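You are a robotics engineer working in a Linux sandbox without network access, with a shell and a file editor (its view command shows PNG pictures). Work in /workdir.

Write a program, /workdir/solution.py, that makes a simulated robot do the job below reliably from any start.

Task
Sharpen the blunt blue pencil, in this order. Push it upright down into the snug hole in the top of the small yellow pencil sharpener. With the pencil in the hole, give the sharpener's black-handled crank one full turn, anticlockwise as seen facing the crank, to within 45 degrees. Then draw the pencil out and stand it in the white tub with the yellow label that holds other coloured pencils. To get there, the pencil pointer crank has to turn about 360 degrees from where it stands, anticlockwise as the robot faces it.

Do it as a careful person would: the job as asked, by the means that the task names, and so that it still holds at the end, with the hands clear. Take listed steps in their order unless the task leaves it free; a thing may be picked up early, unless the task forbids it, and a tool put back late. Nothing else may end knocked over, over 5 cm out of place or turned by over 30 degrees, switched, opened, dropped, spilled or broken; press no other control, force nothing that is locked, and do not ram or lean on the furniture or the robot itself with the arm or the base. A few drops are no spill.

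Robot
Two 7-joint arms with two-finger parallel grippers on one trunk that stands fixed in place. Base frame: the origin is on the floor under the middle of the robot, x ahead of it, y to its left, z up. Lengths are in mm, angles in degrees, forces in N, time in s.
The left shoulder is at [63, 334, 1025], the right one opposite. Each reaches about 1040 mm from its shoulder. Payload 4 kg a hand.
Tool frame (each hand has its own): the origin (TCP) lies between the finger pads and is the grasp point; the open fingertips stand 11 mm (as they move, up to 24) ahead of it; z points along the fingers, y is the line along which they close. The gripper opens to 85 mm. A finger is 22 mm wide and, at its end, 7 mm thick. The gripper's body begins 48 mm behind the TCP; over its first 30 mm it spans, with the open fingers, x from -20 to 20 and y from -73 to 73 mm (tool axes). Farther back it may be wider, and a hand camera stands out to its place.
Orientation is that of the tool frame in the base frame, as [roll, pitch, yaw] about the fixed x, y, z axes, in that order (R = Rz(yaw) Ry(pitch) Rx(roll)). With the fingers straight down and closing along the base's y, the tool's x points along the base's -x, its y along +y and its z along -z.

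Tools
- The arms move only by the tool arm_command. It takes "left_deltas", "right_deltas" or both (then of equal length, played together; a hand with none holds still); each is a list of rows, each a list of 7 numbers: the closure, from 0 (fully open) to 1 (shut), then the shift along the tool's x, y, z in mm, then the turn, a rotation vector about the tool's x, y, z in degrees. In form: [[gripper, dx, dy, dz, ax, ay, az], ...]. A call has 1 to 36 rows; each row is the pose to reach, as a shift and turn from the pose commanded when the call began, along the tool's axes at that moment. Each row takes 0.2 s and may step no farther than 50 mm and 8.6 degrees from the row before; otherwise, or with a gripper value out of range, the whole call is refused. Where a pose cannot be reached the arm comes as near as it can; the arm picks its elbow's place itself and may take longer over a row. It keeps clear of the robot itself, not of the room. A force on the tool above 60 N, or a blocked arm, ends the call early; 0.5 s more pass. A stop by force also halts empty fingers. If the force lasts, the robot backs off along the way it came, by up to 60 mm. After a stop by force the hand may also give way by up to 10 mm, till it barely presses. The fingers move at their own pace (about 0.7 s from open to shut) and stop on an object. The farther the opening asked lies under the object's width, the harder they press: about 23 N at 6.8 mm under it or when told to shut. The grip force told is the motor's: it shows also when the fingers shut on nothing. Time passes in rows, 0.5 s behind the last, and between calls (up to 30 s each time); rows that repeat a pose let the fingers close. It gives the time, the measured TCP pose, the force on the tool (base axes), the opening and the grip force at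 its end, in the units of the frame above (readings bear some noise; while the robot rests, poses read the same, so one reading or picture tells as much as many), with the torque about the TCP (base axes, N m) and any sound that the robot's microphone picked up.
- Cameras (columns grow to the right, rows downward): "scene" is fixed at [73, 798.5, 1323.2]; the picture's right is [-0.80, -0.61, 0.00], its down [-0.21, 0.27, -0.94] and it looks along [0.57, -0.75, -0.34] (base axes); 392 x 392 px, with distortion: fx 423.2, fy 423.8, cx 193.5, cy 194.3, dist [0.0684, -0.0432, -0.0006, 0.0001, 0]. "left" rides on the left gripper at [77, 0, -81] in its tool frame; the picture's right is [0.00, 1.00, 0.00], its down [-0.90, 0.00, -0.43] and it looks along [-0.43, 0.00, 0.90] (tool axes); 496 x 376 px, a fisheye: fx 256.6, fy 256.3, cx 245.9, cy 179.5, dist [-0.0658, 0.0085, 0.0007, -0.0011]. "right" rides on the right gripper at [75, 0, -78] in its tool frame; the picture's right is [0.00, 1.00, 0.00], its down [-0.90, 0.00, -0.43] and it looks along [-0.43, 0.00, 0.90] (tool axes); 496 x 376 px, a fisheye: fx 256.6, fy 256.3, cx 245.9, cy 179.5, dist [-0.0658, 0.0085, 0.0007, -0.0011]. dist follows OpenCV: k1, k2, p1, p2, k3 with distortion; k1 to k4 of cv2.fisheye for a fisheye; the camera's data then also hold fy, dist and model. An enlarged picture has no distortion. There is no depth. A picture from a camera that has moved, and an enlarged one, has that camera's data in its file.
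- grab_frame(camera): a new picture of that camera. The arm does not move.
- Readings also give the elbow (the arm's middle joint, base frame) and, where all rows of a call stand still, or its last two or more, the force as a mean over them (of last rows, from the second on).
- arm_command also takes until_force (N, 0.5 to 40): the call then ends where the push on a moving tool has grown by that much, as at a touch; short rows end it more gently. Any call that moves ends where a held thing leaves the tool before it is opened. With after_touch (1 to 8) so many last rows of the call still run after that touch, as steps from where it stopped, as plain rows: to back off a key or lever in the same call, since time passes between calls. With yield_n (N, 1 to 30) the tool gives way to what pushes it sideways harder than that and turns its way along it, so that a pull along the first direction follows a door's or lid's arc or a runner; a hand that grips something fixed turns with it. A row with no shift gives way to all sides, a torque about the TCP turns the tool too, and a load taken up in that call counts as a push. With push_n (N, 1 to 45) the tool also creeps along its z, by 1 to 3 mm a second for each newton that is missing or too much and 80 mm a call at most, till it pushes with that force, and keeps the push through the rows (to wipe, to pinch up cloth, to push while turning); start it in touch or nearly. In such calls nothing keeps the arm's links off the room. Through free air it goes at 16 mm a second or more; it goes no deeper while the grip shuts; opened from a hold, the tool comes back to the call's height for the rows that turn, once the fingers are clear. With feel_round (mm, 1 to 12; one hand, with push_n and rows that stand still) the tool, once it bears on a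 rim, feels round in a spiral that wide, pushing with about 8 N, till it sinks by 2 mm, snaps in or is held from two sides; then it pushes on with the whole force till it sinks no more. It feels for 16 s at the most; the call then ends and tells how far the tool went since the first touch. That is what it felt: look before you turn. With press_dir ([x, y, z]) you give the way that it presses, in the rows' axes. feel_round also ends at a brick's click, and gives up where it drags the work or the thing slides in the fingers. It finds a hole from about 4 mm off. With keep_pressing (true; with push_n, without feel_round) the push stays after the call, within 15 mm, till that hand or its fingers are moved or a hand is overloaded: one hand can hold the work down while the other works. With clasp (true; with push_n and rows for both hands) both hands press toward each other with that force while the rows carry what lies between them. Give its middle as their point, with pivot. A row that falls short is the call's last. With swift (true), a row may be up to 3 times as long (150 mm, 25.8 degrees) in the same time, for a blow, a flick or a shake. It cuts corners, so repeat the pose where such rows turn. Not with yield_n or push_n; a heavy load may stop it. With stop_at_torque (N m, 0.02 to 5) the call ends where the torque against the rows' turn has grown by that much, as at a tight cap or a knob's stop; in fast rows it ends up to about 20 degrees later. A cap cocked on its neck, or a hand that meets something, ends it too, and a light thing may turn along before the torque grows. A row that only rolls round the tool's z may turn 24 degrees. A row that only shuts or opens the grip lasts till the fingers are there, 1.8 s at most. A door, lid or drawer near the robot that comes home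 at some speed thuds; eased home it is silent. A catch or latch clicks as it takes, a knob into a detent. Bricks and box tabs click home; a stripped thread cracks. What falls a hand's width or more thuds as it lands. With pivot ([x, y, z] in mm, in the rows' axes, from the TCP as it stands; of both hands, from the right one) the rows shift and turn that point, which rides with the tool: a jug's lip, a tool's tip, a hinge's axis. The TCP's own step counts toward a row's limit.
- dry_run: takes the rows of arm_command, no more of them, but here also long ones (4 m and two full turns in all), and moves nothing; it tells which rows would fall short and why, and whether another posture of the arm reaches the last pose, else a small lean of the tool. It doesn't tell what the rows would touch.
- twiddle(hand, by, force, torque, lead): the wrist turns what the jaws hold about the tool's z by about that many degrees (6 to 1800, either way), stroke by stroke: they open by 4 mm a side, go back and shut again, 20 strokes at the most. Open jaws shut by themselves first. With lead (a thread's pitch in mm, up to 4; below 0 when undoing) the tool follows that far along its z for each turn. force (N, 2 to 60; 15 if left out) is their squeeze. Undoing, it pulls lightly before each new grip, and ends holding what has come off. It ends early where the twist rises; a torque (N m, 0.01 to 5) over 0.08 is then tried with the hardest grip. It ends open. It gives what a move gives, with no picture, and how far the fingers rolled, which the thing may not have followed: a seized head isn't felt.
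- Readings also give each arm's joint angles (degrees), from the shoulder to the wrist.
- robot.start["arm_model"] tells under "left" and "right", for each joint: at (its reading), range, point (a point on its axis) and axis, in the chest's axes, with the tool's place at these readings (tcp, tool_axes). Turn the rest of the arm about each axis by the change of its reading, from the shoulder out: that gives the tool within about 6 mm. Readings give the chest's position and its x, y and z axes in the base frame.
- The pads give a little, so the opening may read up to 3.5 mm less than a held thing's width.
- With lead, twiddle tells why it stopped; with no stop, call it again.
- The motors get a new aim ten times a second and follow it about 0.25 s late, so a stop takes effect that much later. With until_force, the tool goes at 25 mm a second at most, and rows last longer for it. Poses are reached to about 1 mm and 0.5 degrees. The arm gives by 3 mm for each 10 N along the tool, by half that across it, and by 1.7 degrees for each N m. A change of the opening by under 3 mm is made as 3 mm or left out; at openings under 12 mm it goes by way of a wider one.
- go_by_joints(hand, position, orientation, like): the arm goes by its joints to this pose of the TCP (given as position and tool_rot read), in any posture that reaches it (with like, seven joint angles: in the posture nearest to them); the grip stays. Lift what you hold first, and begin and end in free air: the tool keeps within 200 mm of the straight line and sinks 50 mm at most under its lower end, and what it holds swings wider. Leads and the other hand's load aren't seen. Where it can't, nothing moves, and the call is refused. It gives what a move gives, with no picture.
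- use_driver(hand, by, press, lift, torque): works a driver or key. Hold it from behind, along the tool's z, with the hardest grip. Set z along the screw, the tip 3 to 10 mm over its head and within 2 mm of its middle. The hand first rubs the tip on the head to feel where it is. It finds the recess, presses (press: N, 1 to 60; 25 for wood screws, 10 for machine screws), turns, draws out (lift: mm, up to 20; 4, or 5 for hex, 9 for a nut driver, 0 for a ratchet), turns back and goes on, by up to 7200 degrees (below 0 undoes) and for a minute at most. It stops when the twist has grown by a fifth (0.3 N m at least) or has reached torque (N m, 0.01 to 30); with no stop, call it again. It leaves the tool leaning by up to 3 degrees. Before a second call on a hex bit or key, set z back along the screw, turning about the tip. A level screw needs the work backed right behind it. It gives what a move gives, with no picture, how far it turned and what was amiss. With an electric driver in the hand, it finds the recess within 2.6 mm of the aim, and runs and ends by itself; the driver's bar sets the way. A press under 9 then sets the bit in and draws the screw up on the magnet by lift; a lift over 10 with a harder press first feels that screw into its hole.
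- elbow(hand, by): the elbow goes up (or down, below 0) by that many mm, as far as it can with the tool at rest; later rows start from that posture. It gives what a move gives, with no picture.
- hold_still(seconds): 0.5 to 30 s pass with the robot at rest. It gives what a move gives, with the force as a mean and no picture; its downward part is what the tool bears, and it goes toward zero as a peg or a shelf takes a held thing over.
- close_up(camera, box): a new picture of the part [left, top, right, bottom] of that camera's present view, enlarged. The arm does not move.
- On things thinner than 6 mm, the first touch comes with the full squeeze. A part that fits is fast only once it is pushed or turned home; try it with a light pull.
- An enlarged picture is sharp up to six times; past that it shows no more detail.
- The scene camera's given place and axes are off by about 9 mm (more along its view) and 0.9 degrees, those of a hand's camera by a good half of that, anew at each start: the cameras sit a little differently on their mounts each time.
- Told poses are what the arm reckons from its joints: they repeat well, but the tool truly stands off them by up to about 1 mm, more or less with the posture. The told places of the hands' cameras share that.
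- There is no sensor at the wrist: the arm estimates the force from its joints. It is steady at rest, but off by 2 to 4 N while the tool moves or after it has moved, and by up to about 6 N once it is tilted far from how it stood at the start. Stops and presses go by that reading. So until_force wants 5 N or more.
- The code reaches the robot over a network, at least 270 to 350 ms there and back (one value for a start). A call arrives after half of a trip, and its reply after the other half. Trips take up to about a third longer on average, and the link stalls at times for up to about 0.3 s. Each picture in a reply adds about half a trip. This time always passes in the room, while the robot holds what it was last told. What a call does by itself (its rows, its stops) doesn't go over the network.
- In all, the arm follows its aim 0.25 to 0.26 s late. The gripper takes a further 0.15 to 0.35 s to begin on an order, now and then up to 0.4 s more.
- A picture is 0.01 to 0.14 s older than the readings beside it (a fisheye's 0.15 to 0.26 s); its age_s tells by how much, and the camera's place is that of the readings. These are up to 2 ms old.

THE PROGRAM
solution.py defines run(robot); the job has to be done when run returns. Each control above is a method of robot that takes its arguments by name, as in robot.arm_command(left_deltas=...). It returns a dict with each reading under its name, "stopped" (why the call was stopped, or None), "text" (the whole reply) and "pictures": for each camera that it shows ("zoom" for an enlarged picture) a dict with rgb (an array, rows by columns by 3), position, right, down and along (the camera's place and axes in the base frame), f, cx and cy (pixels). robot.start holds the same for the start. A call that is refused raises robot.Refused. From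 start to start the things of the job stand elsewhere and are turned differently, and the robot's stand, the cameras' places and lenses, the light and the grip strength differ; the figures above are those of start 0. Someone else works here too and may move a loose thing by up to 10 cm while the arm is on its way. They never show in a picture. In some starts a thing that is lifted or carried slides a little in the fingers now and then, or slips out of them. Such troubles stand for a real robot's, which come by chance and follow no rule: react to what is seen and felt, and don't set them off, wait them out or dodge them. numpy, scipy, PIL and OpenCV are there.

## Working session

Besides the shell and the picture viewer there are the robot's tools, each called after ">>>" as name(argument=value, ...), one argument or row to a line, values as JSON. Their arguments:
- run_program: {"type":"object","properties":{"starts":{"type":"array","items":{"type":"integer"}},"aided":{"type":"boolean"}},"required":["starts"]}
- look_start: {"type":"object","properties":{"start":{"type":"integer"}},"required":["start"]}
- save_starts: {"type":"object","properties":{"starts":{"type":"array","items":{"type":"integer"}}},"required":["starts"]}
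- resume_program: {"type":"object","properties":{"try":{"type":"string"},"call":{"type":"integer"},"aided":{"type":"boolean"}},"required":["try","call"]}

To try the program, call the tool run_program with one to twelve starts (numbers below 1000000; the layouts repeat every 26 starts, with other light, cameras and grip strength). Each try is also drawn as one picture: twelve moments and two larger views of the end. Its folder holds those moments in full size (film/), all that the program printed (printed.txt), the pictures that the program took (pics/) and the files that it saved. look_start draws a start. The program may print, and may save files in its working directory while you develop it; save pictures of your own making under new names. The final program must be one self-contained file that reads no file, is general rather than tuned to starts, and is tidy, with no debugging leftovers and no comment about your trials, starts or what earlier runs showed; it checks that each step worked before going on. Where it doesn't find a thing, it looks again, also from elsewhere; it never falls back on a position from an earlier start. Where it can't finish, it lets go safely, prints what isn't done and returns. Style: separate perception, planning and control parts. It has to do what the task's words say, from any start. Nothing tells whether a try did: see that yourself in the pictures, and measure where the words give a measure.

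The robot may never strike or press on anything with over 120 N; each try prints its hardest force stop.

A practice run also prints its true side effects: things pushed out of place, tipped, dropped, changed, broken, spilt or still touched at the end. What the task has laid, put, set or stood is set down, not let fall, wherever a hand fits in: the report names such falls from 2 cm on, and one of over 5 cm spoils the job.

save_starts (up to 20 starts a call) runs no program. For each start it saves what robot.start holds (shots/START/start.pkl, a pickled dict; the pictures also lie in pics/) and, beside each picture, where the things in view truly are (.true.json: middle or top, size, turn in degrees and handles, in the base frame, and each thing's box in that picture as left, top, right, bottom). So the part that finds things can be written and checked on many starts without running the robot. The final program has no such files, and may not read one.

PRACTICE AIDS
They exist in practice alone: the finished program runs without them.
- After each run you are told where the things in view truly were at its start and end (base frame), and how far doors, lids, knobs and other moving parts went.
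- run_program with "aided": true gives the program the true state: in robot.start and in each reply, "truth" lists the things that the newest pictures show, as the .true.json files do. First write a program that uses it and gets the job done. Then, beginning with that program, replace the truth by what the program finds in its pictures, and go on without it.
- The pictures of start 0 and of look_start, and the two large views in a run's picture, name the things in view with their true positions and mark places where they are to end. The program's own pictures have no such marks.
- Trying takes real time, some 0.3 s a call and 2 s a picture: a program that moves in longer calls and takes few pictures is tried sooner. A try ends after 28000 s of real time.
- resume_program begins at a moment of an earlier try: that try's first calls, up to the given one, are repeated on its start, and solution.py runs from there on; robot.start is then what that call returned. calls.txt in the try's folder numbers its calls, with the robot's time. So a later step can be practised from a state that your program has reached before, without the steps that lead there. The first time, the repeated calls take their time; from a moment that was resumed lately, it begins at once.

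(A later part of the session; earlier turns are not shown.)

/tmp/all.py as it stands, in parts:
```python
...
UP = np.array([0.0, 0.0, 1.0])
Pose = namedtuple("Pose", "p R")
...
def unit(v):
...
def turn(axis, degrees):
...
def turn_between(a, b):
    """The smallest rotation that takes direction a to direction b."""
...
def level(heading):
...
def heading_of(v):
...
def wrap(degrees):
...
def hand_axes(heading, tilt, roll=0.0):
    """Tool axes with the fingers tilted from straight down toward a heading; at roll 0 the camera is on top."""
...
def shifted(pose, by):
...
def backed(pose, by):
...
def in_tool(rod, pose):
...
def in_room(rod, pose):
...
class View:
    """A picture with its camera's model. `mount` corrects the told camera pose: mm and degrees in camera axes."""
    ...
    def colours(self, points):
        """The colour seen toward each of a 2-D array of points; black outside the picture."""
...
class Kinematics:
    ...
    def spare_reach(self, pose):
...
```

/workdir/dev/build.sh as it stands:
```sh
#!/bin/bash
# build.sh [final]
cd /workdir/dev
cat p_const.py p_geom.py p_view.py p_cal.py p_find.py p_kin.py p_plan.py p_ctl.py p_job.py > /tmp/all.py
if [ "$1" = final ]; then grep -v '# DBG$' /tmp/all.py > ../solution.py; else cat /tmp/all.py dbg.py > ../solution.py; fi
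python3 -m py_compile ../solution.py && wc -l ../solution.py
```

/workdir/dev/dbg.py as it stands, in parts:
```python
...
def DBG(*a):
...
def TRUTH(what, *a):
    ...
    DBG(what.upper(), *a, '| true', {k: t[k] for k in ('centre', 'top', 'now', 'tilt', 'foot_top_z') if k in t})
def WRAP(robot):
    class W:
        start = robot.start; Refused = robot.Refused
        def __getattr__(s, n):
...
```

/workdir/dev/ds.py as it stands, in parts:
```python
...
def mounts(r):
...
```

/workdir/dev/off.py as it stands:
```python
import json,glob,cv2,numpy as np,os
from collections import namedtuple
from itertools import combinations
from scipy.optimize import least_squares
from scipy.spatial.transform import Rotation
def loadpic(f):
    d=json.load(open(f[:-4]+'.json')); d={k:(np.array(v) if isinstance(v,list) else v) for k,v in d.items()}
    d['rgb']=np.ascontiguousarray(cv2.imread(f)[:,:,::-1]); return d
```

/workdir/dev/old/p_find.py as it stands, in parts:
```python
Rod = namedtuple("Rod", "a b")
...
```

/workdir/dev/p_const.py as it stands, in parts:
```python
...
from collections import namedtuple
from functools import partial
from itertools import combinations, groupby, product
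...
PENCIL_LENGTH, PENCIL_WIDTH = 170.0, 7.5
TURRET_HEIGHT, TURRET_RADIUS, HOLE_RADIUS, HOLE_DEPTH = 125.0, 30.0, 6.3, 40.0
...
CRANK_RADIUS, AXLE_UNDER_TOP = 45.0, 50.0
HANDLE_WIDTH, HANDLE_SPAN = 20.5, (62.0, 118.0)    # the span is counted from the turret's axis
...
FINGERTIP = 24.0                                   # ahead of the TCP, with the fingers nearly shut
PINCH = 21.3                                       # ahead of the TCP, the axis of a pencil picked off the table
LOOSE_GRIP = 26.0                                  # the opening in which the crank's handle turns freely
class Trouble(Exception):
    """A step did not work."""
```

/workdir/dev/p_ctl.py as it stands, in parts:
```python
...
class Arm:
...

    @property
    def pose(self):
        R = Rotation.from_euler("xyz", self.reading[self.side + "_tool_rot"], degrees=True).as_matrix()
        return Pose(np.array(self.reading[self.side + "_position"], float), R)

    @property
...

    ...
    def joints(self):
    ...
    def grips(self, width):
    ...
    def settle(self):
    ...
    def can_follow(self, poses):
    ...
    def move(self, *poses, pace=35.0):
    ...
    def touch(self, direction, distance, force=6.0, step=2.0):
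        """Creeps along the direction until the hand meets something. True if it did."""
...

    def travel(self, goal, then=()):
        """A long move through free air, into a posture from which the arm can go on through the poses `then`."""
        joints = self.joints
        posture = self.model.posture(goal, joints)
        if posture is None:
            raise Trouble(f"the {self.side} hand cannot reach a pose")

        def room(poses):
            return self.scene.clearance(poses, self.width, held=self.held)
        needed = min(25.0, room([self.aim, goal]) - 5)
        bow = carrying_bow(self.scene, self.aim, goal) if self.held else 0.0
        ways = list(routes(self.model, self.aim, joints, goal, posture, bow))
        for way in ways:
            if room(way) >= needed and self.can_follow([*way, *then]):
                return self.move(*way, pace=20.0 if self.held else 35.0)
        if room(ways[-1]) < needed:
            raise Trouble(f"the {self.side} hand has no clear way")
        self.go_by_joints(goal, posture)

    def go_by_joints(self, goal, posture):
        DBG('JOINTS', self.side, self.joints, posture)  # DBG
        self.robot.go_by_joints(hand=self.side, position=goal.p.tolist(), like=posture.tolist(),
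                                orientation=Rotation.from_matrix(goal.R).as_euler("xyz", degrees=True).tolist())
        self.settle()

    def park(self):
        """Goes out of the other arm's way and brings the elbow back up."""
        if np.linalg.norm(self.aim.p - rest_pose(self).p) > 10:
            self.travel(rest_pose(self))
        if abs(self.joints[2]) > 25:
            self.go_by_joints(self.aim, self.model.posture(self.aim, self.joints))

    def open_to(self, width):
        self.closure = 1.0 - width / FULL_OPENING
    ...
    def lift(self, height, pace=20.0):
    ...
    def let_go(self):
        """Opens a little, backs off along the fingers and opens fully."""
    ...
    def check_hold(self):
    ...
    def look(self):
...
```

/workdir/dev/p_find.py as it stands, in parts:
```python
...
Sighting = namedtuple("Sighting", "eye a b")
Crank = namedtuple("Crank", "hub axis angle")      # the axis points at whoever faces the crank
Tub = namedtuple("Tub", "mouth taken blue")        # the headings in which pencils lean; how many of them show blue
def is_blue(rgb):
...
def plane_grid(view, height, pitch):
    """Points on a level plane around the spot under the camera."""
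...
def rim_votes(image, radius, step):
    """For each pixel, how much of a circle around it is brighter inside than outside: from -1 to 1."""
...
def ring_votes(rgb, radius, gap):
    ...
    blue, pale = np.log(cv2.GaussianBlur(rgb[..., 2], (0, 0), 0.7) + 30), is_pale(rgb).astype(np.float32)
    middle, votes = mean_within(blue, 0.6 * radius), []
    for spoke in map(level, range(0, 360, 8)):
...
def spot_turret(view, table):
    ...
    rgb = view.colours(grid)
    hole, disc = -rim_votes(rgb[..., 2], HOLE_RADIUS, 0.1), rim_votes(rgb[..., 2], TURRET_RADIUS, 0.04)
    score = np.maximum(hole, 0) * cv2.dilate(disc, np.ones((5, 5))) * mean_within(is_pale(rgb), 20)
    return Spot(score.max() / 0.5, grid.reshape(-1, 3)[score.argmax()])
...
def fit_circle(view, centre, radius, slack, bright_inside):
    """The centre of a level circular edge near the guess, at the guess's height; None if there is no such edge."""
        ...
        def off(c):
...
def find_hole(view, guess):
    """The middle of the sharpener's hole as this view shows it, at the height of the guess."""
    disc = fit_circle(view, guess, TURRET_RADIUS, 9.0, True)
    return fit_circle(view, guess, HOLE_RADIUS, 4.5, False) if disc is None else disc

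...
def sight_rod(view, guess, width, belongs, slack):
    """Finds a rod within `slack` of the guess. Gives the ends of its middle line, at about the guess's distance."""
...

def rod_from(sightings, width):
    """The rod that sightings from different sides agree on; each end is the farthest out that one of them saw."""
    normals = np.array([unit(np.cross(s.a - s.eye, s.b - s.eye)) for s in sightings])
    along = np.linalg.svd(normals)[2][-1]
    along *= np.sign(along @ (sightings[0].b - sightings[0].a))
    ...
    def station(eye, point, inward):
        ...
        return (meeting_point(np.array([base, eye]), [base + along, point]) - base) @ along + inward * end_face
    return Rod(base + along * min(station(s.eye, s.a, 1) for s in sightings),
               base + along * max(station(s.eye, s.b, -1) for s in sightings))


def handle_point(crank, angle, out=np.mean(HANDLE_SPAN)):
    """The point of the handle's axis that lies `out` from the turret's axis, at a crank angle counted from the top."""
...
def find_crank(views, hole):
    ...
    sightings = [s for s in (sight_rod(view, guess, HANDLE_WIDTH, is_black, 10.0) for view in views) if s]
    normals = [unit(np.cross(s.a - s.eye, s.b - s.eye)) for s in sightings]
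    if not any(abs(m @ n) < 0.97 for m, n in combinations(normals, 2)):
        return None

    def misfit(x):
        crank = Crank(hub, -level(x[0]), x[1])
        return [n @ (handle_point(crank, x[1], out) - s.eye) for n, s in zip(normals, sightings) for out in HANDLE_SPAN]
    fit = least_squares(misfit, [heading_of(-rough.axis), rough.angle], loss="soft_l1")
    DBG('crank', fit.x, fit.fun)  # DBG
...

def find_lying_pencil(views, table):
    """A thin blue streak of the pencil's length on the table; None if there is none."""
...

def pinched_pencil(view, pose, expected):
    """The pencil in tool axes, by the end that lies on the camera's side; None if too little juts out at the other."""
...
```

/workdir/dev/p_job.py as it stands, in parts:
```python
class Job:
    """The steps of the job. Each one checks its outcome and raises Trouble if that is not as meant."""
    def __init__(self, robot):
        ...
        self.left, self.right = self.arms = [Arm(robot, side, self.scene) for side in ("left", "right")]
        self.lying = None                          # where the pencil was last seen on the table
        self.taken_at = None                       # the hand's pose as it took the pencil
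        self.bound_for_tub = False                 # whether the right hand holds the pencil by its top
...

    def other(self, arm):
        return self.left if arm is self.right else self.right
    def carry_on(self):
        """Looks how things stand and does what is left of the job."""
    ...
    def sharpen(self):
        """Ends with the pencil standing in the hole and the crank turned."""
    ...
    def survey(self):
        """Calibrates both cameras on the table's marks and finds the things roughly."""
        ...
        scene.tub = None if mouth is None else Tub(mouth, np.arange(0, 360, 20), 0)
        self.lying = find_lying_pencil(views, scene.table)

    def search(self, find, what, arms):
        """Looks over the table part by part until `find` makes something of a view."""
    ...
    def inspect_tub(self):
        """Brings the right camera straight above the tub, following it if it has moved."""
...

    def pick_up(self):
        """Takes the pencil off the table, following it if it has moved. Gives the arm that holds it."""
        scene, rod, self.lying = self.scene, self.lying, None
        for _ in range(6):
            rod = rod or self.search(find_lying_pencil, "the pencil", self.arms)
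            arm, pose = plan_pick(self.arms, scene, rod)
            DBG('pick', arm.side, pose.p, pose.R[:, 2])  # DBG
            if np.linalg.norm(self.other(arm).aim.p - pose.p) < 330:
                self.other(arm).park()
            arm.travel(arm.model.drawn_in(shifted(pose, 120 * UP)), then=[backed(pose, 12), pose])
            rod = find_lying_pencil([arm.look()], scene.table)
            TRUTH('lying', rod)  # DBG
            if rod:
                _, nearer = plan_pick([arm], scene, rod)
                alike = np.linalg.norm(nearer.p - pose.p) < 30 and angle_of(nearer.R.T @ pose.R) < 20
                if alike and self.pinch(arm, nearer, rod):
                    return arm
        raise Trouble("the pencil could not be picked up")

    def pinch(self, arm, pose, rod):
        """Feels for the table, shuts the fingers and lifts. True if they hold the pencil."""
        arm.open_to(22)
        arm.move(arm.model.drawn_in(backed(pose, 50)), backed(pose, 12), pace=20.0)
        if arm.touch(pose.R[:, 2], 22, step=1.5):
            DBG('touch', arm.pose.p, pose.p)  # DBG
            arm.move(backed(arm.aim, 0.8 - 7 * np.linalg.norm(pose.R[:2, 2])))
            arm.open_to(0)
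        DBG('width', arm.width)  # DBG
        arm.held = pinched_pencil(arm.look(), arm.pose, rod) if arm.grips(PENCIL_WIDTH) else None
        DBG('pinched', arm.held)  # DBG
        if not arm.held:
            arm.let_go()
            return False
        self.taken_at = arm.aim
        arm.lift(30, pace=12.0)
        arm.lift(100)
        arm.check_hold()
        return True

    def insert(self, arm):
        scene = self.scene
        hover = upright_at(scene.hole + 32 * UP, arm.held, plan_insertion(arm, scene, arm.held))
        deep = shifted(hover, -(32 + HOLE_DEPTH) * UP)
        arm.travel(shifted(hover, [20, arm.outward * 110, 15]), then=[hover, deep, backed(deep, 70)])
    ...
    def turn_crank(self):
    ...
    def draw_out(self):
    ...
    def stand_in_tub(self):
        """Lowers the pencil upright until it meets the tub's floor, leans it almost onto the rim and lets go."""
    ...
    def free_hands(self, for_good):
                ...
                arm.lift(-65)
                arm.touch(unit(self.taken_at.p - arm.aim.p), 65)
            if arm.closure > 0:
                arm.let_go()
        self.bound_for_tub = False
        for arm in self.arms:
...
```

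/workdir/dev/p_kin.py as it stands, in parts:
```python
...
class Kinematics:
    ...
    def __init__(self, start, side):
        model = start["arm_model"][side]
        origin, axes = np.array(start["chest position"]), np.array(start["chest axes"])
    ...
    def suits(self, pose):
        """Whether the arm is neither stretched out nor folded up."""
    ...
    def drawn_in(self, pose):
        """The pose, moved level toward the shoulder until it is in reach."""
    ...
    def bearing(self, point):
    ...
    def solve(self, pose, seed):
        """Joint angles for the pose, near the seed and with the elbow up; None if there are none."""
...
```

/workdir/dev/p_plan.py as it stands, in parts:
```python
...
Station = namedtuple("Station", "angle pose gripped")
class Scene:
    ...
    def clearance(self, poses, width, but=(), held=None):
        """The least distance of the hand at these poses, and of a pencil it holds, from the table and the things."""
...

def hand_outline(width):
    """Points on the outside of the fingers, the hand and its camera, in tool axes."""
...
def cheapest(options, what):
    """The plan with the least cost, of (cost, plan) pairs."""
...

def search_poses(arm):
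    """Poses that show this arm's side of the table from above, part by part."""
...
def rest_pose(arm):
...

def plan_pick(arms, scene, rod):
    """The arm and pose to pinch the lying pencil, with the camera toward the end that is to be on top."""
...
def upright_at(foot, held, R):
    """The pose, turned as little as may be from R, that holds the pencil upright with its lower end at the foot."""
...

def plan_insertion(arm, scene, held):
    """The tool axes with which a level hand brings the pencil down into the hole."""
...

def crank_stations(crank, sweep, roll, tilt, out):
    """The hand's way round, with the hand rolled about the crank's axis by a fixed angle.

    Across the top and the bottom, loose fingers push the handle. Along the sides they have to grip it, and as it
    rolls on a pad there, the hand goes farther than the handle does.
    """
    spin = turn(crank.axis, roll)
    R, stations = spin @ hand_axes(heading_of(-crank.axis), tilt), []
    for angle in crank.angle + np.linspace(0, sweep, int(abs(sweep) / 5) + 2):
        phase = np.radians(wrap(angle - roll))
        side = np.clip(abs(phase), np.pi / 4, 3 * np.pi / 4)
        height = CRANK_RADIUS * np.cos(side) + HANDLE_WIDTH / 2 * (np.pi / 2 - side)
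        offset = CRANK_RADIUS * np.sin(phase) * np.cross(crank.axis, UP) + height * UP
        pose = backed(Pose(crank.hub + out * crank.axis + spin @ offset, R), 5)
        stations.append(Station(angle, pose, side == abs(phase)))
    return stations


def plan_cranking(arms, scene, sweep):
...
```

View /tmp/m.jpg

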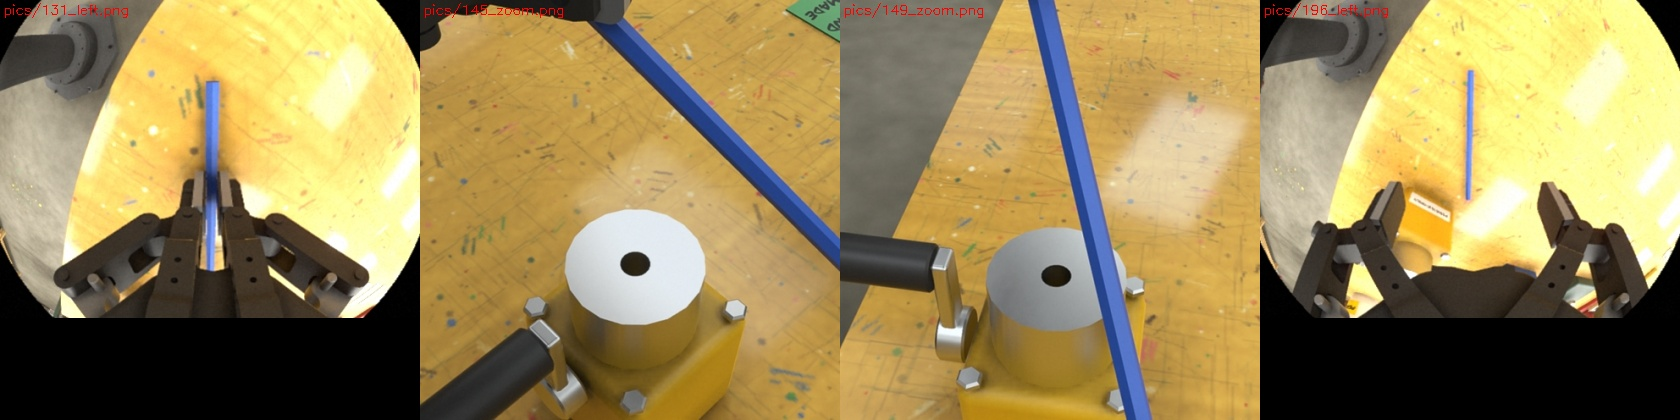

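```bash
cd /workdir && mkdir -p dev/v013 && cp dev/p_*.py dev/v013/ && python3 - <<'EOF'
import re
def sub(f,a,b):
    s=open(f).read(); assert s.count(a)==1,(f,a,s.count(a)); open(f,'w').write(s.replace(a,b))
def redef(f,name,new,indent=''):
    s=open(f).read()
    m=re.search(r'^%sdef %s\(.*?(?=^%s(?:def |@|# ---)|^class |^def |\Z)'%(indent,name,indent),s,re.S|re.M)
    assert m,(f,name)
    tail=re.search(r'\n*\Z',m[0])[0]
    open(f,'w').write(s[:m.start()]+new.rstrip('\n')+tail+s[m.end():])
F='dev/p_find.py'
redef(F,'mean_within','''def disc(radius):
    return cv2.getStructuringElement(cv2.MORPH_ELLIPSE, (2 * int(radius) + 1,) * 2)


def mean_within(image, radius):
    return cv2.filter2D(image.astype(np.float32), -1, disc(radius) / disc(radius).sum())
''')
sub(F,'''    hole, disc = -rim_votes(rgb[..., 2], HOLE_RADIUS, 0.1), rim_votes(rgb[..., 2], TURRET_RADIUS, 0.04)
    score = np.maximum(hole, 0) * cv2.dilate(disc, np.ones((5, 5)))''','''    hole, top = -rim_votes(rgb[..., 2], HOLE_RADIUS, 0.1), rim_votes(rgb[..., 2], TURRET_RADIUS, 0.04)
    score = np.maximum(hole, 0) * cv2.dilate(top, np.ones((5, 5)))''')
sub(F,'''    disc = fit_circle(view, guess, TURRET_RADIUS, 9.0, True)
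    return fit_circle(view, guess, HOLE_RADIUS, 4.5, False) if disc is None else disc''','''    top = fit_circle(view, guess, TURRET_RADIUS, 9.0, True)
    return fit_circle(view, guess, HOLE_RADIUS, 4.5, False) if top is None else top''')
sub(F,'''    normals = np.array([unit(np.cross(s.a - s.eye, s.b - s.eye)) for s in sightings])
''','''    normals = np.array([normal_of(s) for s in sightings])
''')
sub(F,'''def rod_from(''','''def normal_of(sighting):
    return unit(np.cross(sighting.a - sighting.eye, sighting.b - sighting.eye))


def differ(first, second):
    """Whether two sightings are from sides far enough apart to tell the rod's distance."""
    return abs(normal_of(first) @ normal_of(second)) < 0.97


def rod_from(''')
sub(F,'''    normals = [unit(np.cross(s.a - s.eye, s.b - s.eye)) for s in sightings]
    if not any(abs(m @ n) < 0.97 for m, n in combinations(normals, 2)):
        return None
''','''    if not any(differ(*pair) for pair in combinations(sightings, 2)):
        return None
''')
sub(F,'''        return [n @ (handle_point(crank, x[1], out) - s.eye) for n, s in zip(normals, sightings) for out in HANDLE_SPAN]
''','''        return [normal_of(s) @ (handle_point(crank, x[1], out) - s.eye) for s in sightings for out in HANDLE_SPAN]
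''')
sub(F,'''    return Rod(base + along * min(station(s.eye, s.a, 1) for s in sightings),
               base + along * max(station(s.eye, s.b, -1) for s in sightings))
''','''    ends = [(s.eye, end) for s in sightings for end in (s.a, s.b)]
    return Rod(base + along * min(station(*end, 1) for end in ends), base + along * max(station(*end, -1) for end in ends))
''')
redef(F,'find_lying_pencil','''def blue_streaks(view, table):
    """Sightings of all that is blue, straight and about as thin as the pencil."""
    grid = plane_grid(view, table + PENCIL_WIDTH / 2, 1.0)
    blue = is_blue(view.colours(grid)).astype(np.uint8)
    blue[cv2.dilate(cv2.erode(blue, disc(8)), disc(12)) > 0] = 0
    _, labels, stats, _ = cv2.connectedComponentsWithStats(blue)
    streaks = []
    for k in np.flatnonzero(stats[1:, cv2.CC_STAT_AREA] > 250) + 1:
        points = grid[labels == k]
        middle = points.mean(axis=0)
        along, across, _ = np.linalg.svd(points - middle, full_matrices=False)[2]
        low, high = np.percentile((points - middle) @ along, [0.3, 99.7])
        if high - low > 50 and 1.4 < np.std((points - middle) @ across) < 4:
            streaks.append(Sighting(view.eye, middle + low * along, middle + high * along))
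    return streaks


def find_loose_pencil(views, table):
    """The pencil, if two of the views agree that it lies on the table or leans with one end on it."""
    found = []
    for pair in combinations([streak for view in views for streak in blue_streaks(view, table)], 2):
        if not differ(*pair) or pair[0].eye is pair[1].eye:
            continue
        rod = rod_from(pair, 0.0)
        low, high = sorted(end[2] - table - PENCIL_WIDTH / 2 for end in rod)
        if high < 15:
            longer = max(pair, key=lambda s: np.linalg.norm(s.b - s.a))
            rod = Rod(longer.a, longer.b)
        misfit = max(abs(np.linalg.norm(rod.b - rod.a) - PENCIL_LENGTH), abs(low))
        if misfit < 14:
            found.append((misfit, rod))
    if not found:
        return None
    a, b = min(found, key=lambda option: option[0])[1]
    half = PENCIL_LENGTH / 2 * unit(b - a)
    return Rod((a + b) / 2 - half, (a + b) / 2 + half)


def sight_again(view, rod):
    """The pencil, set across to where a nearer view shows it; None if it is no longer there."""
    seen = sight_rod(view, rod, PENCIL_WIDTH, is_blue, 10.0)
    if seen is None or np.linalg.norm(np.cross(unit(seen.b - seen.a), unit(rod.b - rod.a))) > 0.1:
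        return None
    across = normal_of(seen)
    return Rod(*[end - across * (across @ (end - seen.a)) for end in rod])
''')
redef(F,'pinched_pencil','''def pinched_pencil(view, pose, rod):
    """The pencil in tool axes, checked by the end that juts out on the camera's side; None if that end is amiss."""
    held = Rod(*[end * [1, 0, 1] for end in in_tool(rod, pose)])
    inner, outer = sorted(held, key=lambda end: end[0])
    along = unit(outer - inner)
    stub = (outer[0] - 16) / along[0]
    guess = in_room(Rod(outer - stub * along, outer + 30 * along), pose)
    seen = sight_rod(view, guess, PENCIL_WIDTH, is_blue, 8.0)
    slid = np.linalg.norm(seen.b - guess.a) - stub if seen else 0.0 if stub < 30 else np.inf
    return Rod(held.a + slid * along, held.b + slid * along) if abs(slid) < 12 else None
''')
P='dev/p_plan.py'
redef(P,'search_poses','''def search_poses(arm, near):
    """Poses that show this arm's side of the table from above, part by part, beginning near a point."""
    places = [np.array([500.0 + 180 * (k % 2), arm.outward * (90 * k - 30), 1130]) for k in range(7)]
    places.sort(key=lambda place: np.linalg.norm(place - near))
    return [Pose(place, hand_axes(arm.model.bearing(place) * 0.7, 32)) for place in places]
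''')
redef(P,'plan_pick','''def pinch_pose(scene, rod, grip, pitch, roll, lean):
    """The fingertips astride the pencil at `grip` from its tip, pitched toward the tip, and just off the table."""
    along = unit(rod.b - rod.a)
    heading = heading_of(along)
    R = turn(along, lean) @ turn_between(level(heading), along) @ hand_axes(heading, -pitch, roll)
    pose = backed(Pose(rod.a + grip * along, R), PINCH)
    lowest = pose.p[2] + FINGERTIP * R[2, 2] - 11 * (abs(R[2, 0]) + abs(R[2, 1]))
    return shifted(pose, max(0.0, scene.table + 1 - lowest) * UP)


def plan_pick(arms, scene, rod):
    """The arm and pose to pinch the loose pencil, and the pencil from tip to top. Its first end is the better tip."""
    choices = product(arms, (0, 1), (92, 110, 128, 146), (0, 15, 30, 45), (0, 180), range(-15, 16, 5))
    options = []
    for arm, reverse, grip, pitch, roll, lean in choices:
        pencil = Rod(*rod[::-1]) if reverse else rod
        pose = pinch_pose(scene, pencil, grip, pitch, roll, lean)
        sight = unit(max(in_tool(pencil, pose), key=lambda end: end[0]) - arm.camera.p) @ arm.camera.R
        if -sight[1] > np.sin(np.radians(36)) or not arm.model.suits(backed(pose, 12)):
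            continue
        twist = abs(wrap(heading_of(np.cross(UP, pose.R[:, 1])) - arm.model.bearing(pose.p)))
        beyond = (pose.p + hand_outline(22) @ pose.R.T)[:, 0].max() - scene.hole[0] - 140
        cost = (40 * reverse + 30 * (arm.side == "right") + 2 * abs(lean) + pitch / 2 + grip / 10 + 10 * (roll == 0)
                + max(0, twist - 130) + max(0, beyond) / 2)
        options.append((cost, arm, pose, pencil))
    options.sort(key=lambda option: option[0])
    for needed, (_, arm, pose, pencil) in product((8, 1), options):
        clear = scene.clearance([pose, backed(pose, 60)], 22, but=["table"]) > needed
        if clear and insertions(arm, scene, in_tool(pencil, pose)):
            DBG('pick', arm.side, _, pose.p, pose.R[:, 2], pose.R[:, 0], in_tool(pencil, pose))  # DBG
            return arm, pose, pencil
    raise Trouble("no clear way was found to pick up the pencil")
''')
redef(P,'plan_insertion','''def insertions(arm, scene, held):
    """The tool axes with which the hand can bring the pencil down into the hole from its own side, with their costs."""
    options, roll = [], 0 if held.b[0] > held.a[0] else 180
    for heading in range(30, 101, 8):
        poses = [upright_at(scene.hole + rise * UP, held, hand_axes(-arm.outward * heading, 90, roll))
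                 for rise in (30, -HOLE_DEPTH)]
        poses.append(backed(poses[-1], 70))
        room = scene.clearance(poses, 30)
        if room > 4 and all(map(arm.model.suits, poses)):
            options.append((abs(heading - 62) / 4 - min(room, 20), poses[0].R))
    return options
''')
redef(P,'crank_stations','''def crank_stations(crank, sweep, roll, tilt, out):
    """The hand's way round, with the hand rolled about the crank's axis by a fixed angle.

    Across the top and the bottom, loose fingers push the handle. Along the sides they have to grip it, and as it
    rolls on a pad there, the hand goes farther than the handle does.
    """
    rolling = np.arange(45, 151, 5)
    heights = CRANK_RADIUS * np.cos(np.radians(rolling)) + HANDLE_WIDTH / 2 * np.radians(rolling.mean() - rolling)
    spin = turn(crank.axis, roll)
    R, stations = spin @ hand_axes(heading_of(-crank.axis), tilt), []
    for angle in crank.angle + np.linspace(0, sweep, int(abs(sweep) / 5) + 2):
        phase = np.sign(sweep) * (angle - roll)
        height = np.interp(phase, np.r_[rolling, rolling + 180], np.r_[heights, -heights], period=360)
        offset = CRANK_RADIUS * np.sin(np.radians(angle - roll)) * np.cross(crank.axis, UP) + height * UP
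        pose = backed(Pose(crank.hub + out * crank.axis + spin @ offset, R), 5)
        stations.append(Station(angle, pose, 45 <= phase % 180 <= 141))
    return stations
''')
sub(P,'def hand_outline(','@lru_cache\ndef hand_outline(')
sub('dev/p_const.py','from functools import partial','from functools import lru_cache, partial')
sub('dev/p_const.py',"ahead of the TCP, the axis of a pencil picked off the table","ahead of the TCP, the axis of a pencil that is picked up")
K='dev/p_kin.py'
redef(K,'posture','''    def postures(self, pose, now):
        """The postures for a pose; first those that keep off the joints' ends and ask little motion."""
        swing = wrap(self.bearing(backed(pose, self.wrist_to_tcp).p) - self.bearing(self.points[5]))
        first = self.at[0] + np.sign(self.axes[0][2]) * swing
        seeds = [now] + [[first, 40, 0, 80, 0, pitch, roll] for pitch in (60, -60) for roll in (-120, 0, 120)]
        found = [q for q in (self.solve(pose, seed) for seed in seeds) if q is not None]

        def cost(q):
            cramped = np.maximum(0, 40 - np.minimum(q - self.low, self.high - q))[[4, 6]].sum()
            return np.abs(q - now).sum() + 8 * cramped + 4 * abs(q[2]) + 10 * max(0, -q[1]) + 300 * (q[5] < 0)
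        found.sort(key=cost)
        return [q for k, q in enumerate(found) if all(np.abs(q - better).max() > 60 for better in found[:k])]
''','    ')
C='dev/p_ctl.py'
redef(C,'travel','''    def travel(self, goal, then=()):
        """A long move through free air, into a posture from which the arm can go on through the poses `then`."""
        def room(poses):
            return self.scene.clearance(poses, self.width, held=self.held)
        needed = min(25.0, room([self.aim, goal]) - 5)
        bow = carrying_bow(self.scene, self.aim, goal) if self.held else 0.0
        clear = []
        for posture in self.model.postures(goal, self.joints):
            ways = list(routes(self.model, self.aim, self.joints, goal, posture, bow))
            for way in ways:
                if room(way) >= needed and self.can_follow([*way, *then]):
                    return self.move(*way, pace=20.0 if self.held else 35.0)
            if room(ways[-1]) >= needed:
                clear.append(posture)
        if not any(self.go_by_joints(goal, posture) for posture in clear):
            raise Trouble(f"the {self.side} hand has no clear way")
''','    ')
redef(C,'go_by_joints','''    def go_by_joints(self, goal, posture):
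        """True if the robot found a way there."""
        DBG('JOINTS', self.side, self.joints, posture)  # DBG
        angles = Rotation.from_matrix(goal.R @ turn([1, 1, 1], 0.01)).as_euler("xyz", degrees=True)
        try:
            self.robot.go_by_joints(hand=self.side, position=goal.p.tolist(), orientation=angles.tolist(),
                                    like=posture.tolist())
        except self.robot.Refused:
            return False
        self.settle()
        return True
''','    ')
redef(C,'park','''    def park(self):
        """Goes out of the other arm's way and brings the elbow back up."""
        if np.linalg.norm(self.aim.p - rest_pose(self).p) > 10:
            self.travel(rest_pose(self))
        if abs(self.joints[2]) > 25 or self.joints[5] < 0:
            for posture in self.model.postures(self.aim, self.joints)[:1]:
                self.go_by_joints(self.aim, posture)
''','    ')
J='dev/p_job.py'
sub(J,'''        self.lying = None                          # where the pencil was last seen on the table
''','''        self.tip = None                            # where the pencil's tip was last known to be
''')
sub(J,'''        self.lying = find_lying_pencil(views, scene.table)
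''','''        rod = find_loose_pencil(views, scene.table)
        self.tip = min(rod, key=lambda end: abs(end[1])) if rod else None
''')
redef(J,'search','''    def search(self, find, what, near=None):
        """Looks over the table part by part, beginning near a point, until `find` makes something of the views."""
        views, near = [], np.zeros(3) if near is None else near
        for arm in sorted(self.arms, key=lambda arm: -arm.outward * near[1]):
            self.other(arm).park()
            for pose in search_poses(arm, near):
                arm.travel(pose)
                views.append(arm.look())
                found = find(views, self.scene.table)
                if found is not None:
                    return found
        raise Trouble(f"{what} was not found")
''','    ')
redef(J,'pick_up','''    def pick_up(self):
        """Takes the pencil off the table, looking for it anew if it has moved. Gives the arm that holds it."""
        scene = self.scene
        for _ in range(4):
            rod = self.search(find_loose_pencil, "the pencil", self.tip)
            TRUTH('lying', rod)  # DBG
            tip = scene.hole if self.tip is None else self.tip
            arm, pose, rod = plan_pick(self.arms, scene, Rod(*sorted(rod, key=lambda end: np.linalg.norm(end - tip))))
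            self.tip = rod.a
            self.other(arm).park()
            arm.travel(arm.model.drawn_in(shifted(backed(pose, 50), 70 * UP)), then=[backed(pose, 12), pose])
            seen = sight_again(arm.look(), rod)
            TRUTH('again', seen)  # DBG
            if seen and self.pinch(arm, shifted(pose, (seen.a + seen.b - rod.a - rod.b) / 2), seen):
                return arm
        raise Trouble("the pencil could not be picked up")
''','    ')
redef(J,'pinch','''    def pinch(self, arm, pose, rod):
        """Feels for the table, shuts the fingers and lifts. True if they hold the pencil."""
        arm.open_to(22)
        arm.move(arm.model.drawn_in(backed(pose, 50)), backed(pose, 12), pace=20.0)
        if arm.touch(pose.R[:, 2], 22, step=1.5):
            DBG('touch', arm.pose.p, pose.p)  # DBG
            arm.move(backed(arm.aim, 0.8 - 7 * abs(pose.R[2, 1])))
        arm.open_to(0)
        DBG('width', arm.width)  # DBG
        arm.held = pinched_pencil(arm.look(), arm.pose, rod) if arm.grips(PENCIL_WIDTH) else None
        DBG('pinched', arm.held)  # DBG
        if not arm.held:
            arm.let_go()
            arm.lift(80)
            return False
        self.taken_at = arm.aim
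        arm.lift(30, pace=12.0)
        arm.lift(100)
        arm.check_hold()
        return True
''','    ')
sub(J,'''        hover = upright_at(scene.hole + 32 * UP, arm.held, plan_insertion(arm, scene, arm.held))
''','''        axes = cheapest(insertions(arm, scene, arm.held), "to put the pencil in the hole")
        hover = upright_at(scene.hole + 32 * UP, arm.held, axes)
''')
sub(J,'''                arm.touch(unit(self.taken_at.p - arm.aim.p), 65)
''','''                arm.touch(unit(self.taken_at.p - arm.aim.p), 65)
            if arm.held:
                self.tip = in_room(arm.held, arm.pose).a
''')
EOF
grep -n "search(" dev/p_job.py; sed -n '/def carry_on/,/def sharpen/p;/def pencil_is_in_tub/,/def inspect_sh/p' dev/p_job.py
```

```text
76:    def search(self, find, what, near=None):
95:                mouth = self.search(partial(best_spot, spot_tub), "the tub", [arm])
122:            scene.hole = self.search(partial(best_spot, spot_turret), "the sharpener", [arm, self.left])
168:            rod = self.search(find_loose_pencil, "the pencil", self.tip)
    def carry_on(self):
        """Looks how things stand and does what is left of the job."""
        if self.scene.table is None:
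            self.survey()
        if self.bound_for_tub:
            self.inspect_tub()
        elif self.pencil_is_in_tub():
            self.done = True
            return
        else:
            self.sharpen()
            self.draw_out()
        self.stand_in_tub()
        self.done = self.pencil_is_in_tub()
        if not self.done:
            raise Trouble("the pencil is not seen in the tub")

    def sharpen(self):
    def pencil_is_in_tub(self):
        self.inspect_tub()
        if not self.sharpened:
            self.blue_in_tub = self.scene.tub.blue
        return self.scene.tub.blue > self.blue_in_tub

    def inspect_sharpener(self):
```

```bash
cd /workdir && cat > dev/ed.py <<'EOF'
import re
def sub(f,a,b):
    s=open(f).read(); assert s.count(a)==1,(f,a,s.count(a)); open(f,'w').write(s.replace(a,b))
def redef(f,name,new,indent=''):
    s=open(f).read()
    m=re.search(r'^%sdef %s\(.*?(?=^%s(?:def |@|# ---)|^class |^def |\Z)'%(indent,name,indent),s,re.S|re.M)
    assert m,(f,name)
    tail=re.search(r'\n*\Z',m[0])[0]
    open(f,'w').write(s[:m.start()]+(new.rstrip('\n')+tail if new else '')+s[m.end():])
F,P,K,C,J,CO='dev/p_find.py','dev/p_plan.py','dev/p_kin.py','dev/p_ctl.py','dev/p_job.py','dev/p_const.py'
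EOF
python3 - <<'EOF'
exec(open('dev/ed.py').read())
redef(J,'carry_on','''    def carry_on(self):
        """Looks how things stand and does what is left of the job."""
        if self.scene.table is None:
            self.survey()
        self.inspect_tub()
        if not self.bound_for_tub and not self.pencil_is_in_tub:
            self.sharpen()
            self.draw_out()
        if self.bound_for_tub:
            self.stand_in_tub()
            self.inspect_tub()
        self.done = self.pencil_is_in_tub
        if not self.done:
            raise Trouble("the pencil is not seen in the tub")
''','    ')
redef(J,'pencil_is_in_tub','','    ')
sub(J,'''    def other(self''','''    @property
    def pencil_is_in_tub(self):
        return self.sharpened and self.scene.tub.blue > self.blue_in_tub

    def other(self''')
sub(J,'''            self.inspect_tub()
            self.turn_crank()''','''            self.inspect_tub()
            self.blue_in_tub = self.scene.tub.blue
            self.turn_crank()''')
sub(J,'''        self.tip = None                            # where the pencil's tip was last known to be
''','''        self.pencil = None                         # from tip to top, where it was last known to be
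''')
sub(J,'''        rod = find_loose_pencil(views, scene.table)
        self.tip = min(rod, key=lambda end: abs(end[1])) if rod else None
''','''        self.pencil = tip_first(find_loose_pencil(views, scene.table), None)
''')
sub(J,'''            rod = self.search(find_loose_pencil, "the pencil", self.tip)
            TRUTH('lying', rod)  # DBG
            tip = scene.hole if self.tip is None else self.tip
            arm, pose, rod = plan_pick(self.arms, scene, Rod(*sorted(rod, key=lambda end: np.linalg.norm(end - tip))))
            self.tip = rod.a
''','''            rod = self.search(find_loose_pencil, "the pencil", self.pencil.a if self.pencil else scene.hole)
            self.pencil = tip_first(rod, self.pencil)
            TRUTH('lying', self.pencil)  # DBG
            arm, pose, rod = plan_pick(self.arms, scene, self.pencil)
''')
sub(J,'''                self.tip = in_room(arm.held, arm.pose).a
''','''                self.pencil = in_room(arm.held, arm.pose)
''')
sub(J,'''    def search(self, find, what, near=None):''','''    def search(self, find, what, near):''')
sub(J,'''        views, near = [], np.zeros(3) if near is None else near
''','''        views = []
''')
sub(J,'''                mouth = self.search(partial(best_spot, spot_tub), "the tub", [arm])
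''','''                mouth = self.search(partial(best_spot, spot_tub), "the tub", arm.aim.p)
                self.left.park()
''')
sub(J,'''"the sharpener", [arm, self.left])''','''"the sharpener", np.zeros(3))''')
sub(F,'''def sight_again(''','''def tip_first(rod, before):
    """The pencil's ends look alike: the tip is told by where it was before, or else taken to be the nearer end."""
    if rod is None:
        return None
    before = np.array(before) if before else np.array([(0, 0, 0), (rod.a + rod.b) / 2])
    return min(rod, Rod(rod.b, rod.a), key=lambda ends: np.linalg.norm(ends - before, axis=1).sum())


def sight_again(''')
EOF
dev/build.sh; cat > dev/mc.py <<'EOF'
import pickle,sys,time,collections
exec(open('solution.py').read())
exec(open('dev/off.py').read())
DBG=lambda *a:None
np.set_printoptions(suppress=True,precision=1,linewidth=200)
class Rb: start=pickle.load(open('shots/0/start.pkl','rb'))
job=Job(Rb()); sc=job.scene; sc.table=780.
rng=np.random.default_rng(int(sys.argv[1]))
tubs=[(553,-364),(733,-500),(672,-112),(535,-297),(609,-124),(661,-415),(687,-289),(554,-193),(726,-140)]
cnt=collections.Counter(); t0=time.time()
for k in range(int(sys.argv[2])):
    h=np.array([rng.choice([620,670]),rng.choice([-50,0,50]),905.])
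    tb=np.array([*tubs[rng.integers(len(tubs))],895.])
    if np.linalg.norm(tb-h)<110 or tb[0]<h[0]-90: continue
    sc.hole=h; sc.crank=Crank(h-50*UP,np.array([-1.,0,0]),0); sc.tub=Tub(tb,np.array([20.,140,290,350])+rng.uniform(0,360),0)
    phase=rng.integers(2)
    f=h+[rng.uniform(0,40),rng.uniform(0,200),0] if phase==0 else h+(tb-h)*rng.uniform()+[30,0,0]
    f[2]=783.75; hd=rng.uniform(0,360); c=f+rng.uniform(70,140)*level(hd); d=level(hd+rng.normal(0,25))
    rod=Rod(c-85*d,c+85*d); pts=np.linspace(*rod,20)
    if np.linalg.norm((pts-h)[:,:2],axis=1).min()<50 or np.linalg.norm((pts-tb)[:,:2],axis=1).min()<55 or c[0]<h[0]-130: continue
    if ((pts[:,0]>h[0]+160)&(pts[:,1]<h[1]-55)).any(): continue
    try:
        arm,pose,p=plan_pick(job.arms,sc,rod); held=in_tool(p,pose)
        rev=p.a is not rod.a
        cnt[phase,arm.side,'rev' if rev else 'same']+=1
        print(phase,(c-h)[:2],round(heading_of(d)),arm.side,rev,pose.R[:,2].round(2),held.a,'post',[q.round() for q in arm.model.postures(pose,np.array([-8,3,0,93,-4,59,10.]))[:1]]) if k<40 else 0
    except Trouble as e:
        cnt[phase,'fail']+=1; print('FAIL',phase,h[:2],tb[:2],rod.a[:2],rod.b[:2])
print(cnt,time.time()-t0)
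EOF
python3 dev/mc.py 0 200
```

```text
1332 ../solution.py
0 [ 96.6 104. ] -8 left True [ 0.3 -0.  -1. ] [88.2 -0.  47.7] post [array([ 20.,  60.,   2.,  54.,   2.,  51., -12.])]
1 [ 75.2 -57.6] -82 right False [-0.   0.3 -1. ] [88.2  0.  47.7] post [array([ 15.,  75.,   1.,  19., -16.,  84.,  85.])]
0 [-78.2 216.4] 115 left False [ 0.  0. -1.] [92.   0.  21.3] post [array([11., 41., -2., 96.,  2., 43., 51.])]
1 [116.2 -22. ] 54 right True [ 0.   0.3 -0.9] [-139.9   -0.8   63.4] post [array([  13.,   70.,   -1.,   32.,  -18.,   74., -136.])]
1 [  38.2 -301.5] 127 left False [ 0.3 -0.4 -0.9] [77.1  0.  71.7] post [array([38., 72., -2., 34., -7., 46., 18.])]
0 [100.4 109.9] 8 left False [ 0.  0. -1.] [92.   0.  21.3] post [array([ 18.,  69.,  -1.,  31.,   1.,  79., 154.])]
0 [-52.6  99. ] -153 left False [ 0.1 -0.2 -1. ] [92.  -0.3 23.1] post [array([ 20.,  48.,   2.,  81., -12.,  45., -37.])]
0 [-61.6 128.5] -149 left False [ 0.  0. -1.] [92.   0.  21.3] post [array([ 30.,  47.,   4.,  81.,  -4.,  52., -55.])]
1 [ -99.9 -126. ] -130 left False [ 0.1 -0.1 -1. ] [92.  -0.3 23.1] post [array([ 41.,  48.,  -2.,  81.,   3.,  41., -94.])]
0 [ 14.8 191.2] 96 left False [ 0.  0. -1.] [92.   0.  21.3] post [array([11., 51., -3., 72.,  3., 56., 69.])]
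1 [  23.7 -320.4] 84 left False [-0.  -0.7 -0.7] [ 72.2   0.7 104.6] post [array([ 28.,  82.,  -1.,  18., -43.,  64.,  85.])]
0 [-37.3  72.8] -143 left True [-0.2 -0.2 -1. ] [-140.3    0.    61.7] post [array([ 10.,  60.,  -1.,  54., -10.,  76., -44.])]
1 [156.1  42. ] 23 left False [ 0.1 -0.2 -1. ] [92.   0.3 23.1] post [array([ 14.,  76.,  -1.,  16.,  -7.,  82., 143.])]
Counter({(np.int64(0), 'left', 'same'): 43, (np.int64(1), 'left', 'same'): 17, (np.int64(0), 'left', 'rev'): 13, (np.int64(1), 'right', 'same'): 9, (np.int64(1), 'left', 'rev'): 3, (np.int64(1), 'right', 'rev'): 2, (np.int64(0), 'right', 'same'): 2}) 13.627892255783081
```

```bash
cd /workdir && python3 - <<'EOF'
exec(open('dev/ed.py').read())
import pickle,numpy as np
sub(P,'''        if -sight[1] > np.sin(np.radians(36)) or not arm.model.suits(backed(pose, 12)):
            continue
''','''        spare = min(arm.model.spare_reach(backed(pose, by)) for by in (12, -10))
        if -sight[1] > np.sin(np.radians(36)) or spare < 8:
            continue
''')
sub(P,'''+ max(0, twist - 130) + max(0, beyond) / 2)''','''+ max(0, twist - 130) + max(0, beyond) / 2 + max(0, 25 - spare) / 2)''')
s=pickle.load(open('shots/0/start.pkl','rb'))
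def plain(x):
    if isinstance(x,dict): return {k:plain(v) for k,v in x.items()}
    return np.asarray(x).tolist()
sub('dev/dbg.py','''def WRAP(robot):
    class W:
        start = robot.start;''','''_MODEL = %r
def WRAP(robot):
    st = robot.start
    if 'arm_model' not in st:
        st = dict(robot.hold_still(seconds=0.5)); st['arm_model'] = _MODEL
        st['pictures'] = {s: robot.grab_frame(camera=s)['pictures'][s] for s in ('left', 'right')}
    class W:
        start = st;'''%plain(s['arm_model']))
EOF
dev/build.sh; cat > dev/t9.py <<'EOF'
exec(open('dev/ds.py').read())
for r in sorted(glob.glob('runs/013_*'))+sorted(glob.glob('runs/012_*')):
    M=mounts(r)
    views=[View(loadpic(f),M[s]) for s in('left','right') for f in sorted(glob.glob(f'{r}/pics/*_{s}.png'))[1:5]]
    t=time.time(); rod=tip_first(find_loose_pencil(views,780.),None); t=time.time()-t
    print(r,rod and (rod.a,rod.b),'%.1f'%t,[[int(np.linalg.norm(s.b-s.a)) for s in blue_streaks(v,780.)] for v in views])
EOF
python3 dev/t9.py; awk '$2>120 && $2<146' runs/013_start5/calls.txt | tr '\n' ';'
```

```text
1338 ../solution.py
runs/013_start1 (array([698.34, 249.61, 783.75]), array([698.48, 419.61, 783.75])) 1.4 [[166], [165], [167], [166, 51], [], [], [], [57]]
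runs/013_start2 (array([749.17, 249.08, 783.75]), array([749.73, 419.08, 783.75])) 1.5 [[163], [165], [161], [165], [], [], [], [97]]
runs/013_start3 (array([750.  , 299.07, 783.75]), array([750.4 , 469.07, 783.75])) 1.3 [[125], [163], [117], [166], [], [], [], [59]]
runs/013_start4 (array([747.86, 249.92, 783.75]), array([746.71, 419.92, 783.75])) 1.4 [[164], [166], [139], [166], [], [], [], [77]]
runs/013_start5 (array([749.72, 199.23, 783.75]), array([750.42, 369.23, 783.75])) 1.4 [[164], [164], [166], [167], [], [], [81], [80]]
runs/013_start6 None 1.4 [[], [], [], [59], [], [], [], [64]]
runs/013_start7 (array([700.95, 300.65, 783.75]), array([701.34, 470.65, 783.75])) 1.5 [[166], [166, 52], [146], [167, 50], [], [], [], []]
runs/013_start8 (array([700.57, 249.53, 783.75]), array([700.77, 419.53, 783.75])) 1.3 [[165], [166], [167], [167, 51, 67], [], [], [], [51]]
runs/012_start12 (array([700.33, 199.13, 783.75]), array([700.29, 369.13, 783.75])) 1.3 [[164], [164], [166], [165], [], [], [], [74]]
runs/012_start18 (array([749.17, 249.93, 783.75]), array([749.67, 419.93, 783.75])) 1.4 [[161], [167], [161], [167, 56], [], [], [], []]
runs/012_start24 (array([748.92, 249.86, 783.75]), array([749.53, 419.85, 783.75])) 1.4 [[164], [166], [160], [167], [], [], [], [92]]
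runs/012_start9 (array([699.42, 249.99, 783.75]), array([699.5 , 419.99, 783.75])) 1.4 [[164], [163], [166], [165], [], [], [], [75]]
65 121.4 s arm_command;66 122.7 s arm_command;67 123.9 s hold_still;68 125.2 s hold_still;69 126.6 s arm_command;70 129.4 s arm_command;71 131.2 s arm_command;72 132.4 s hold_still;73 132.8 s dry_run;74 137.9 s arm_command;75 142.6 s go_by_joints;76 143.9 s hold_still;77 144.2 s dry_run;
```

```bash
cd /workdir && cat > dev/t10.py <<'EOF'
exec(open('dev/ds.py').read())
ims=[]
for r in ('runs/013_start6','runs/013_start3','runs/013_start4'):
    M=mounts(r)
    for f in sorted(glob.glob(f'{r}/pics/*_left.png'))[1:5]:
        v=View(loadpic(f),M['left']); x,y=np.meshgrid(np.arange(700,800,1.),np.arange(220,500,1.),indexing='ij'); g=np.dstack([x,y,0*x+783.75])
        c=v.colours(g); m=is_blue(c)
        ims.append(np.vstack([c[...,::-1],np.dstack([m*255]*3)]).astype(np.uint8))
        k=np.argmax((c[...,2]-c[...,0])[:,140]); print(r,c[k-6:k+7:2,140].round().astype(int).tolist(),m[:,140].sum())
cv2.imwrite('/tmp/m.png',cv2.resize(np.vstack([np.hstack(ims[i:i+4]) for i in(0,4,8)]),None,fx=1.5,fy=1.5))
EOF
python3 dev/t10.py
```

```text
runs/013_start6 [[218, 173, 140], [148, 117, 122], [100, 88, 125], [105, 102, 146], [145, 137, 162], [202, 185, 173], [247, 222, 167]] 4
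runs/013_start6 [[241, 182, 126], [171, 129, 109], [105, 85, 105], [93, 84, 128], [124, 112, 151], [188, 165, 175], [240, 210, 182]] 3
runs/013_start6 [[201, 142, 80], [159, 121, 100], [107, 97, 126], [86, 95, 154], [105, 109, 161], [171, 148, 153], [229, 184, 131]] 4
runs/013_start6 [[202, 144, 85], [160, 125, 112], [102, 94, 133], [84, 92, 154], [119, 116, 165], [179, 153, 157], [233, 187, 136]] 5
runs/013_start3 [[194, 166, 135], [144, 125, 126], [99, 94, 128], [97, 105, 154], [130, 142, 178], [174, 183, 188], [212, 215, 184]] 5
runs/013_start3 [[201, 177, 163], [141, 132, 160], [102, 109, 170], [111, 127, 195], [160, 177, 220], [219, 230, 233], [248, 252, 224]] 6
runs/013_start3 [[181, 146, 101], [130, 116, 125], [96, 105, 166], [93, 114, 197], [127, 138, 197], [187, 177, 177], [227, 201, 144]] 7
runs/013_start3 [[205, 166, 107], [161, 139, 134], [111, 112, 164], [92, 106, 185], [122, 131, 193], [185, 172, 177], [224, 194, 144]] 6
runs/013_start4 [[190, 163, 145], [119, 104, 122], [87, 88, 137], [100, 112, 176], [140, 155, 200], [202, 213, 218], [241, 248, 209]] 6
runs/013_start4 [[236, 201, 148], [189, 164, 164], [118, 114, 164], [104, 114, 193], [137, 151, 224], [198, 211, 249], [250, 252, 255]] 6
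runs/013_start4 [[222, 175, 114], [161, 139, 138], [111, 119, 179], [102, 126, 217], [138, 152, 222], [211, 207, 210], [250, 242, 180]] 6
runs/013_start4 [[228, 182, 120], [169, 145, 146], [109, 114, 176], [101, 119, 210], [144, 155, 230], [223, 214, 232], [249, 238, 189]] 7
```

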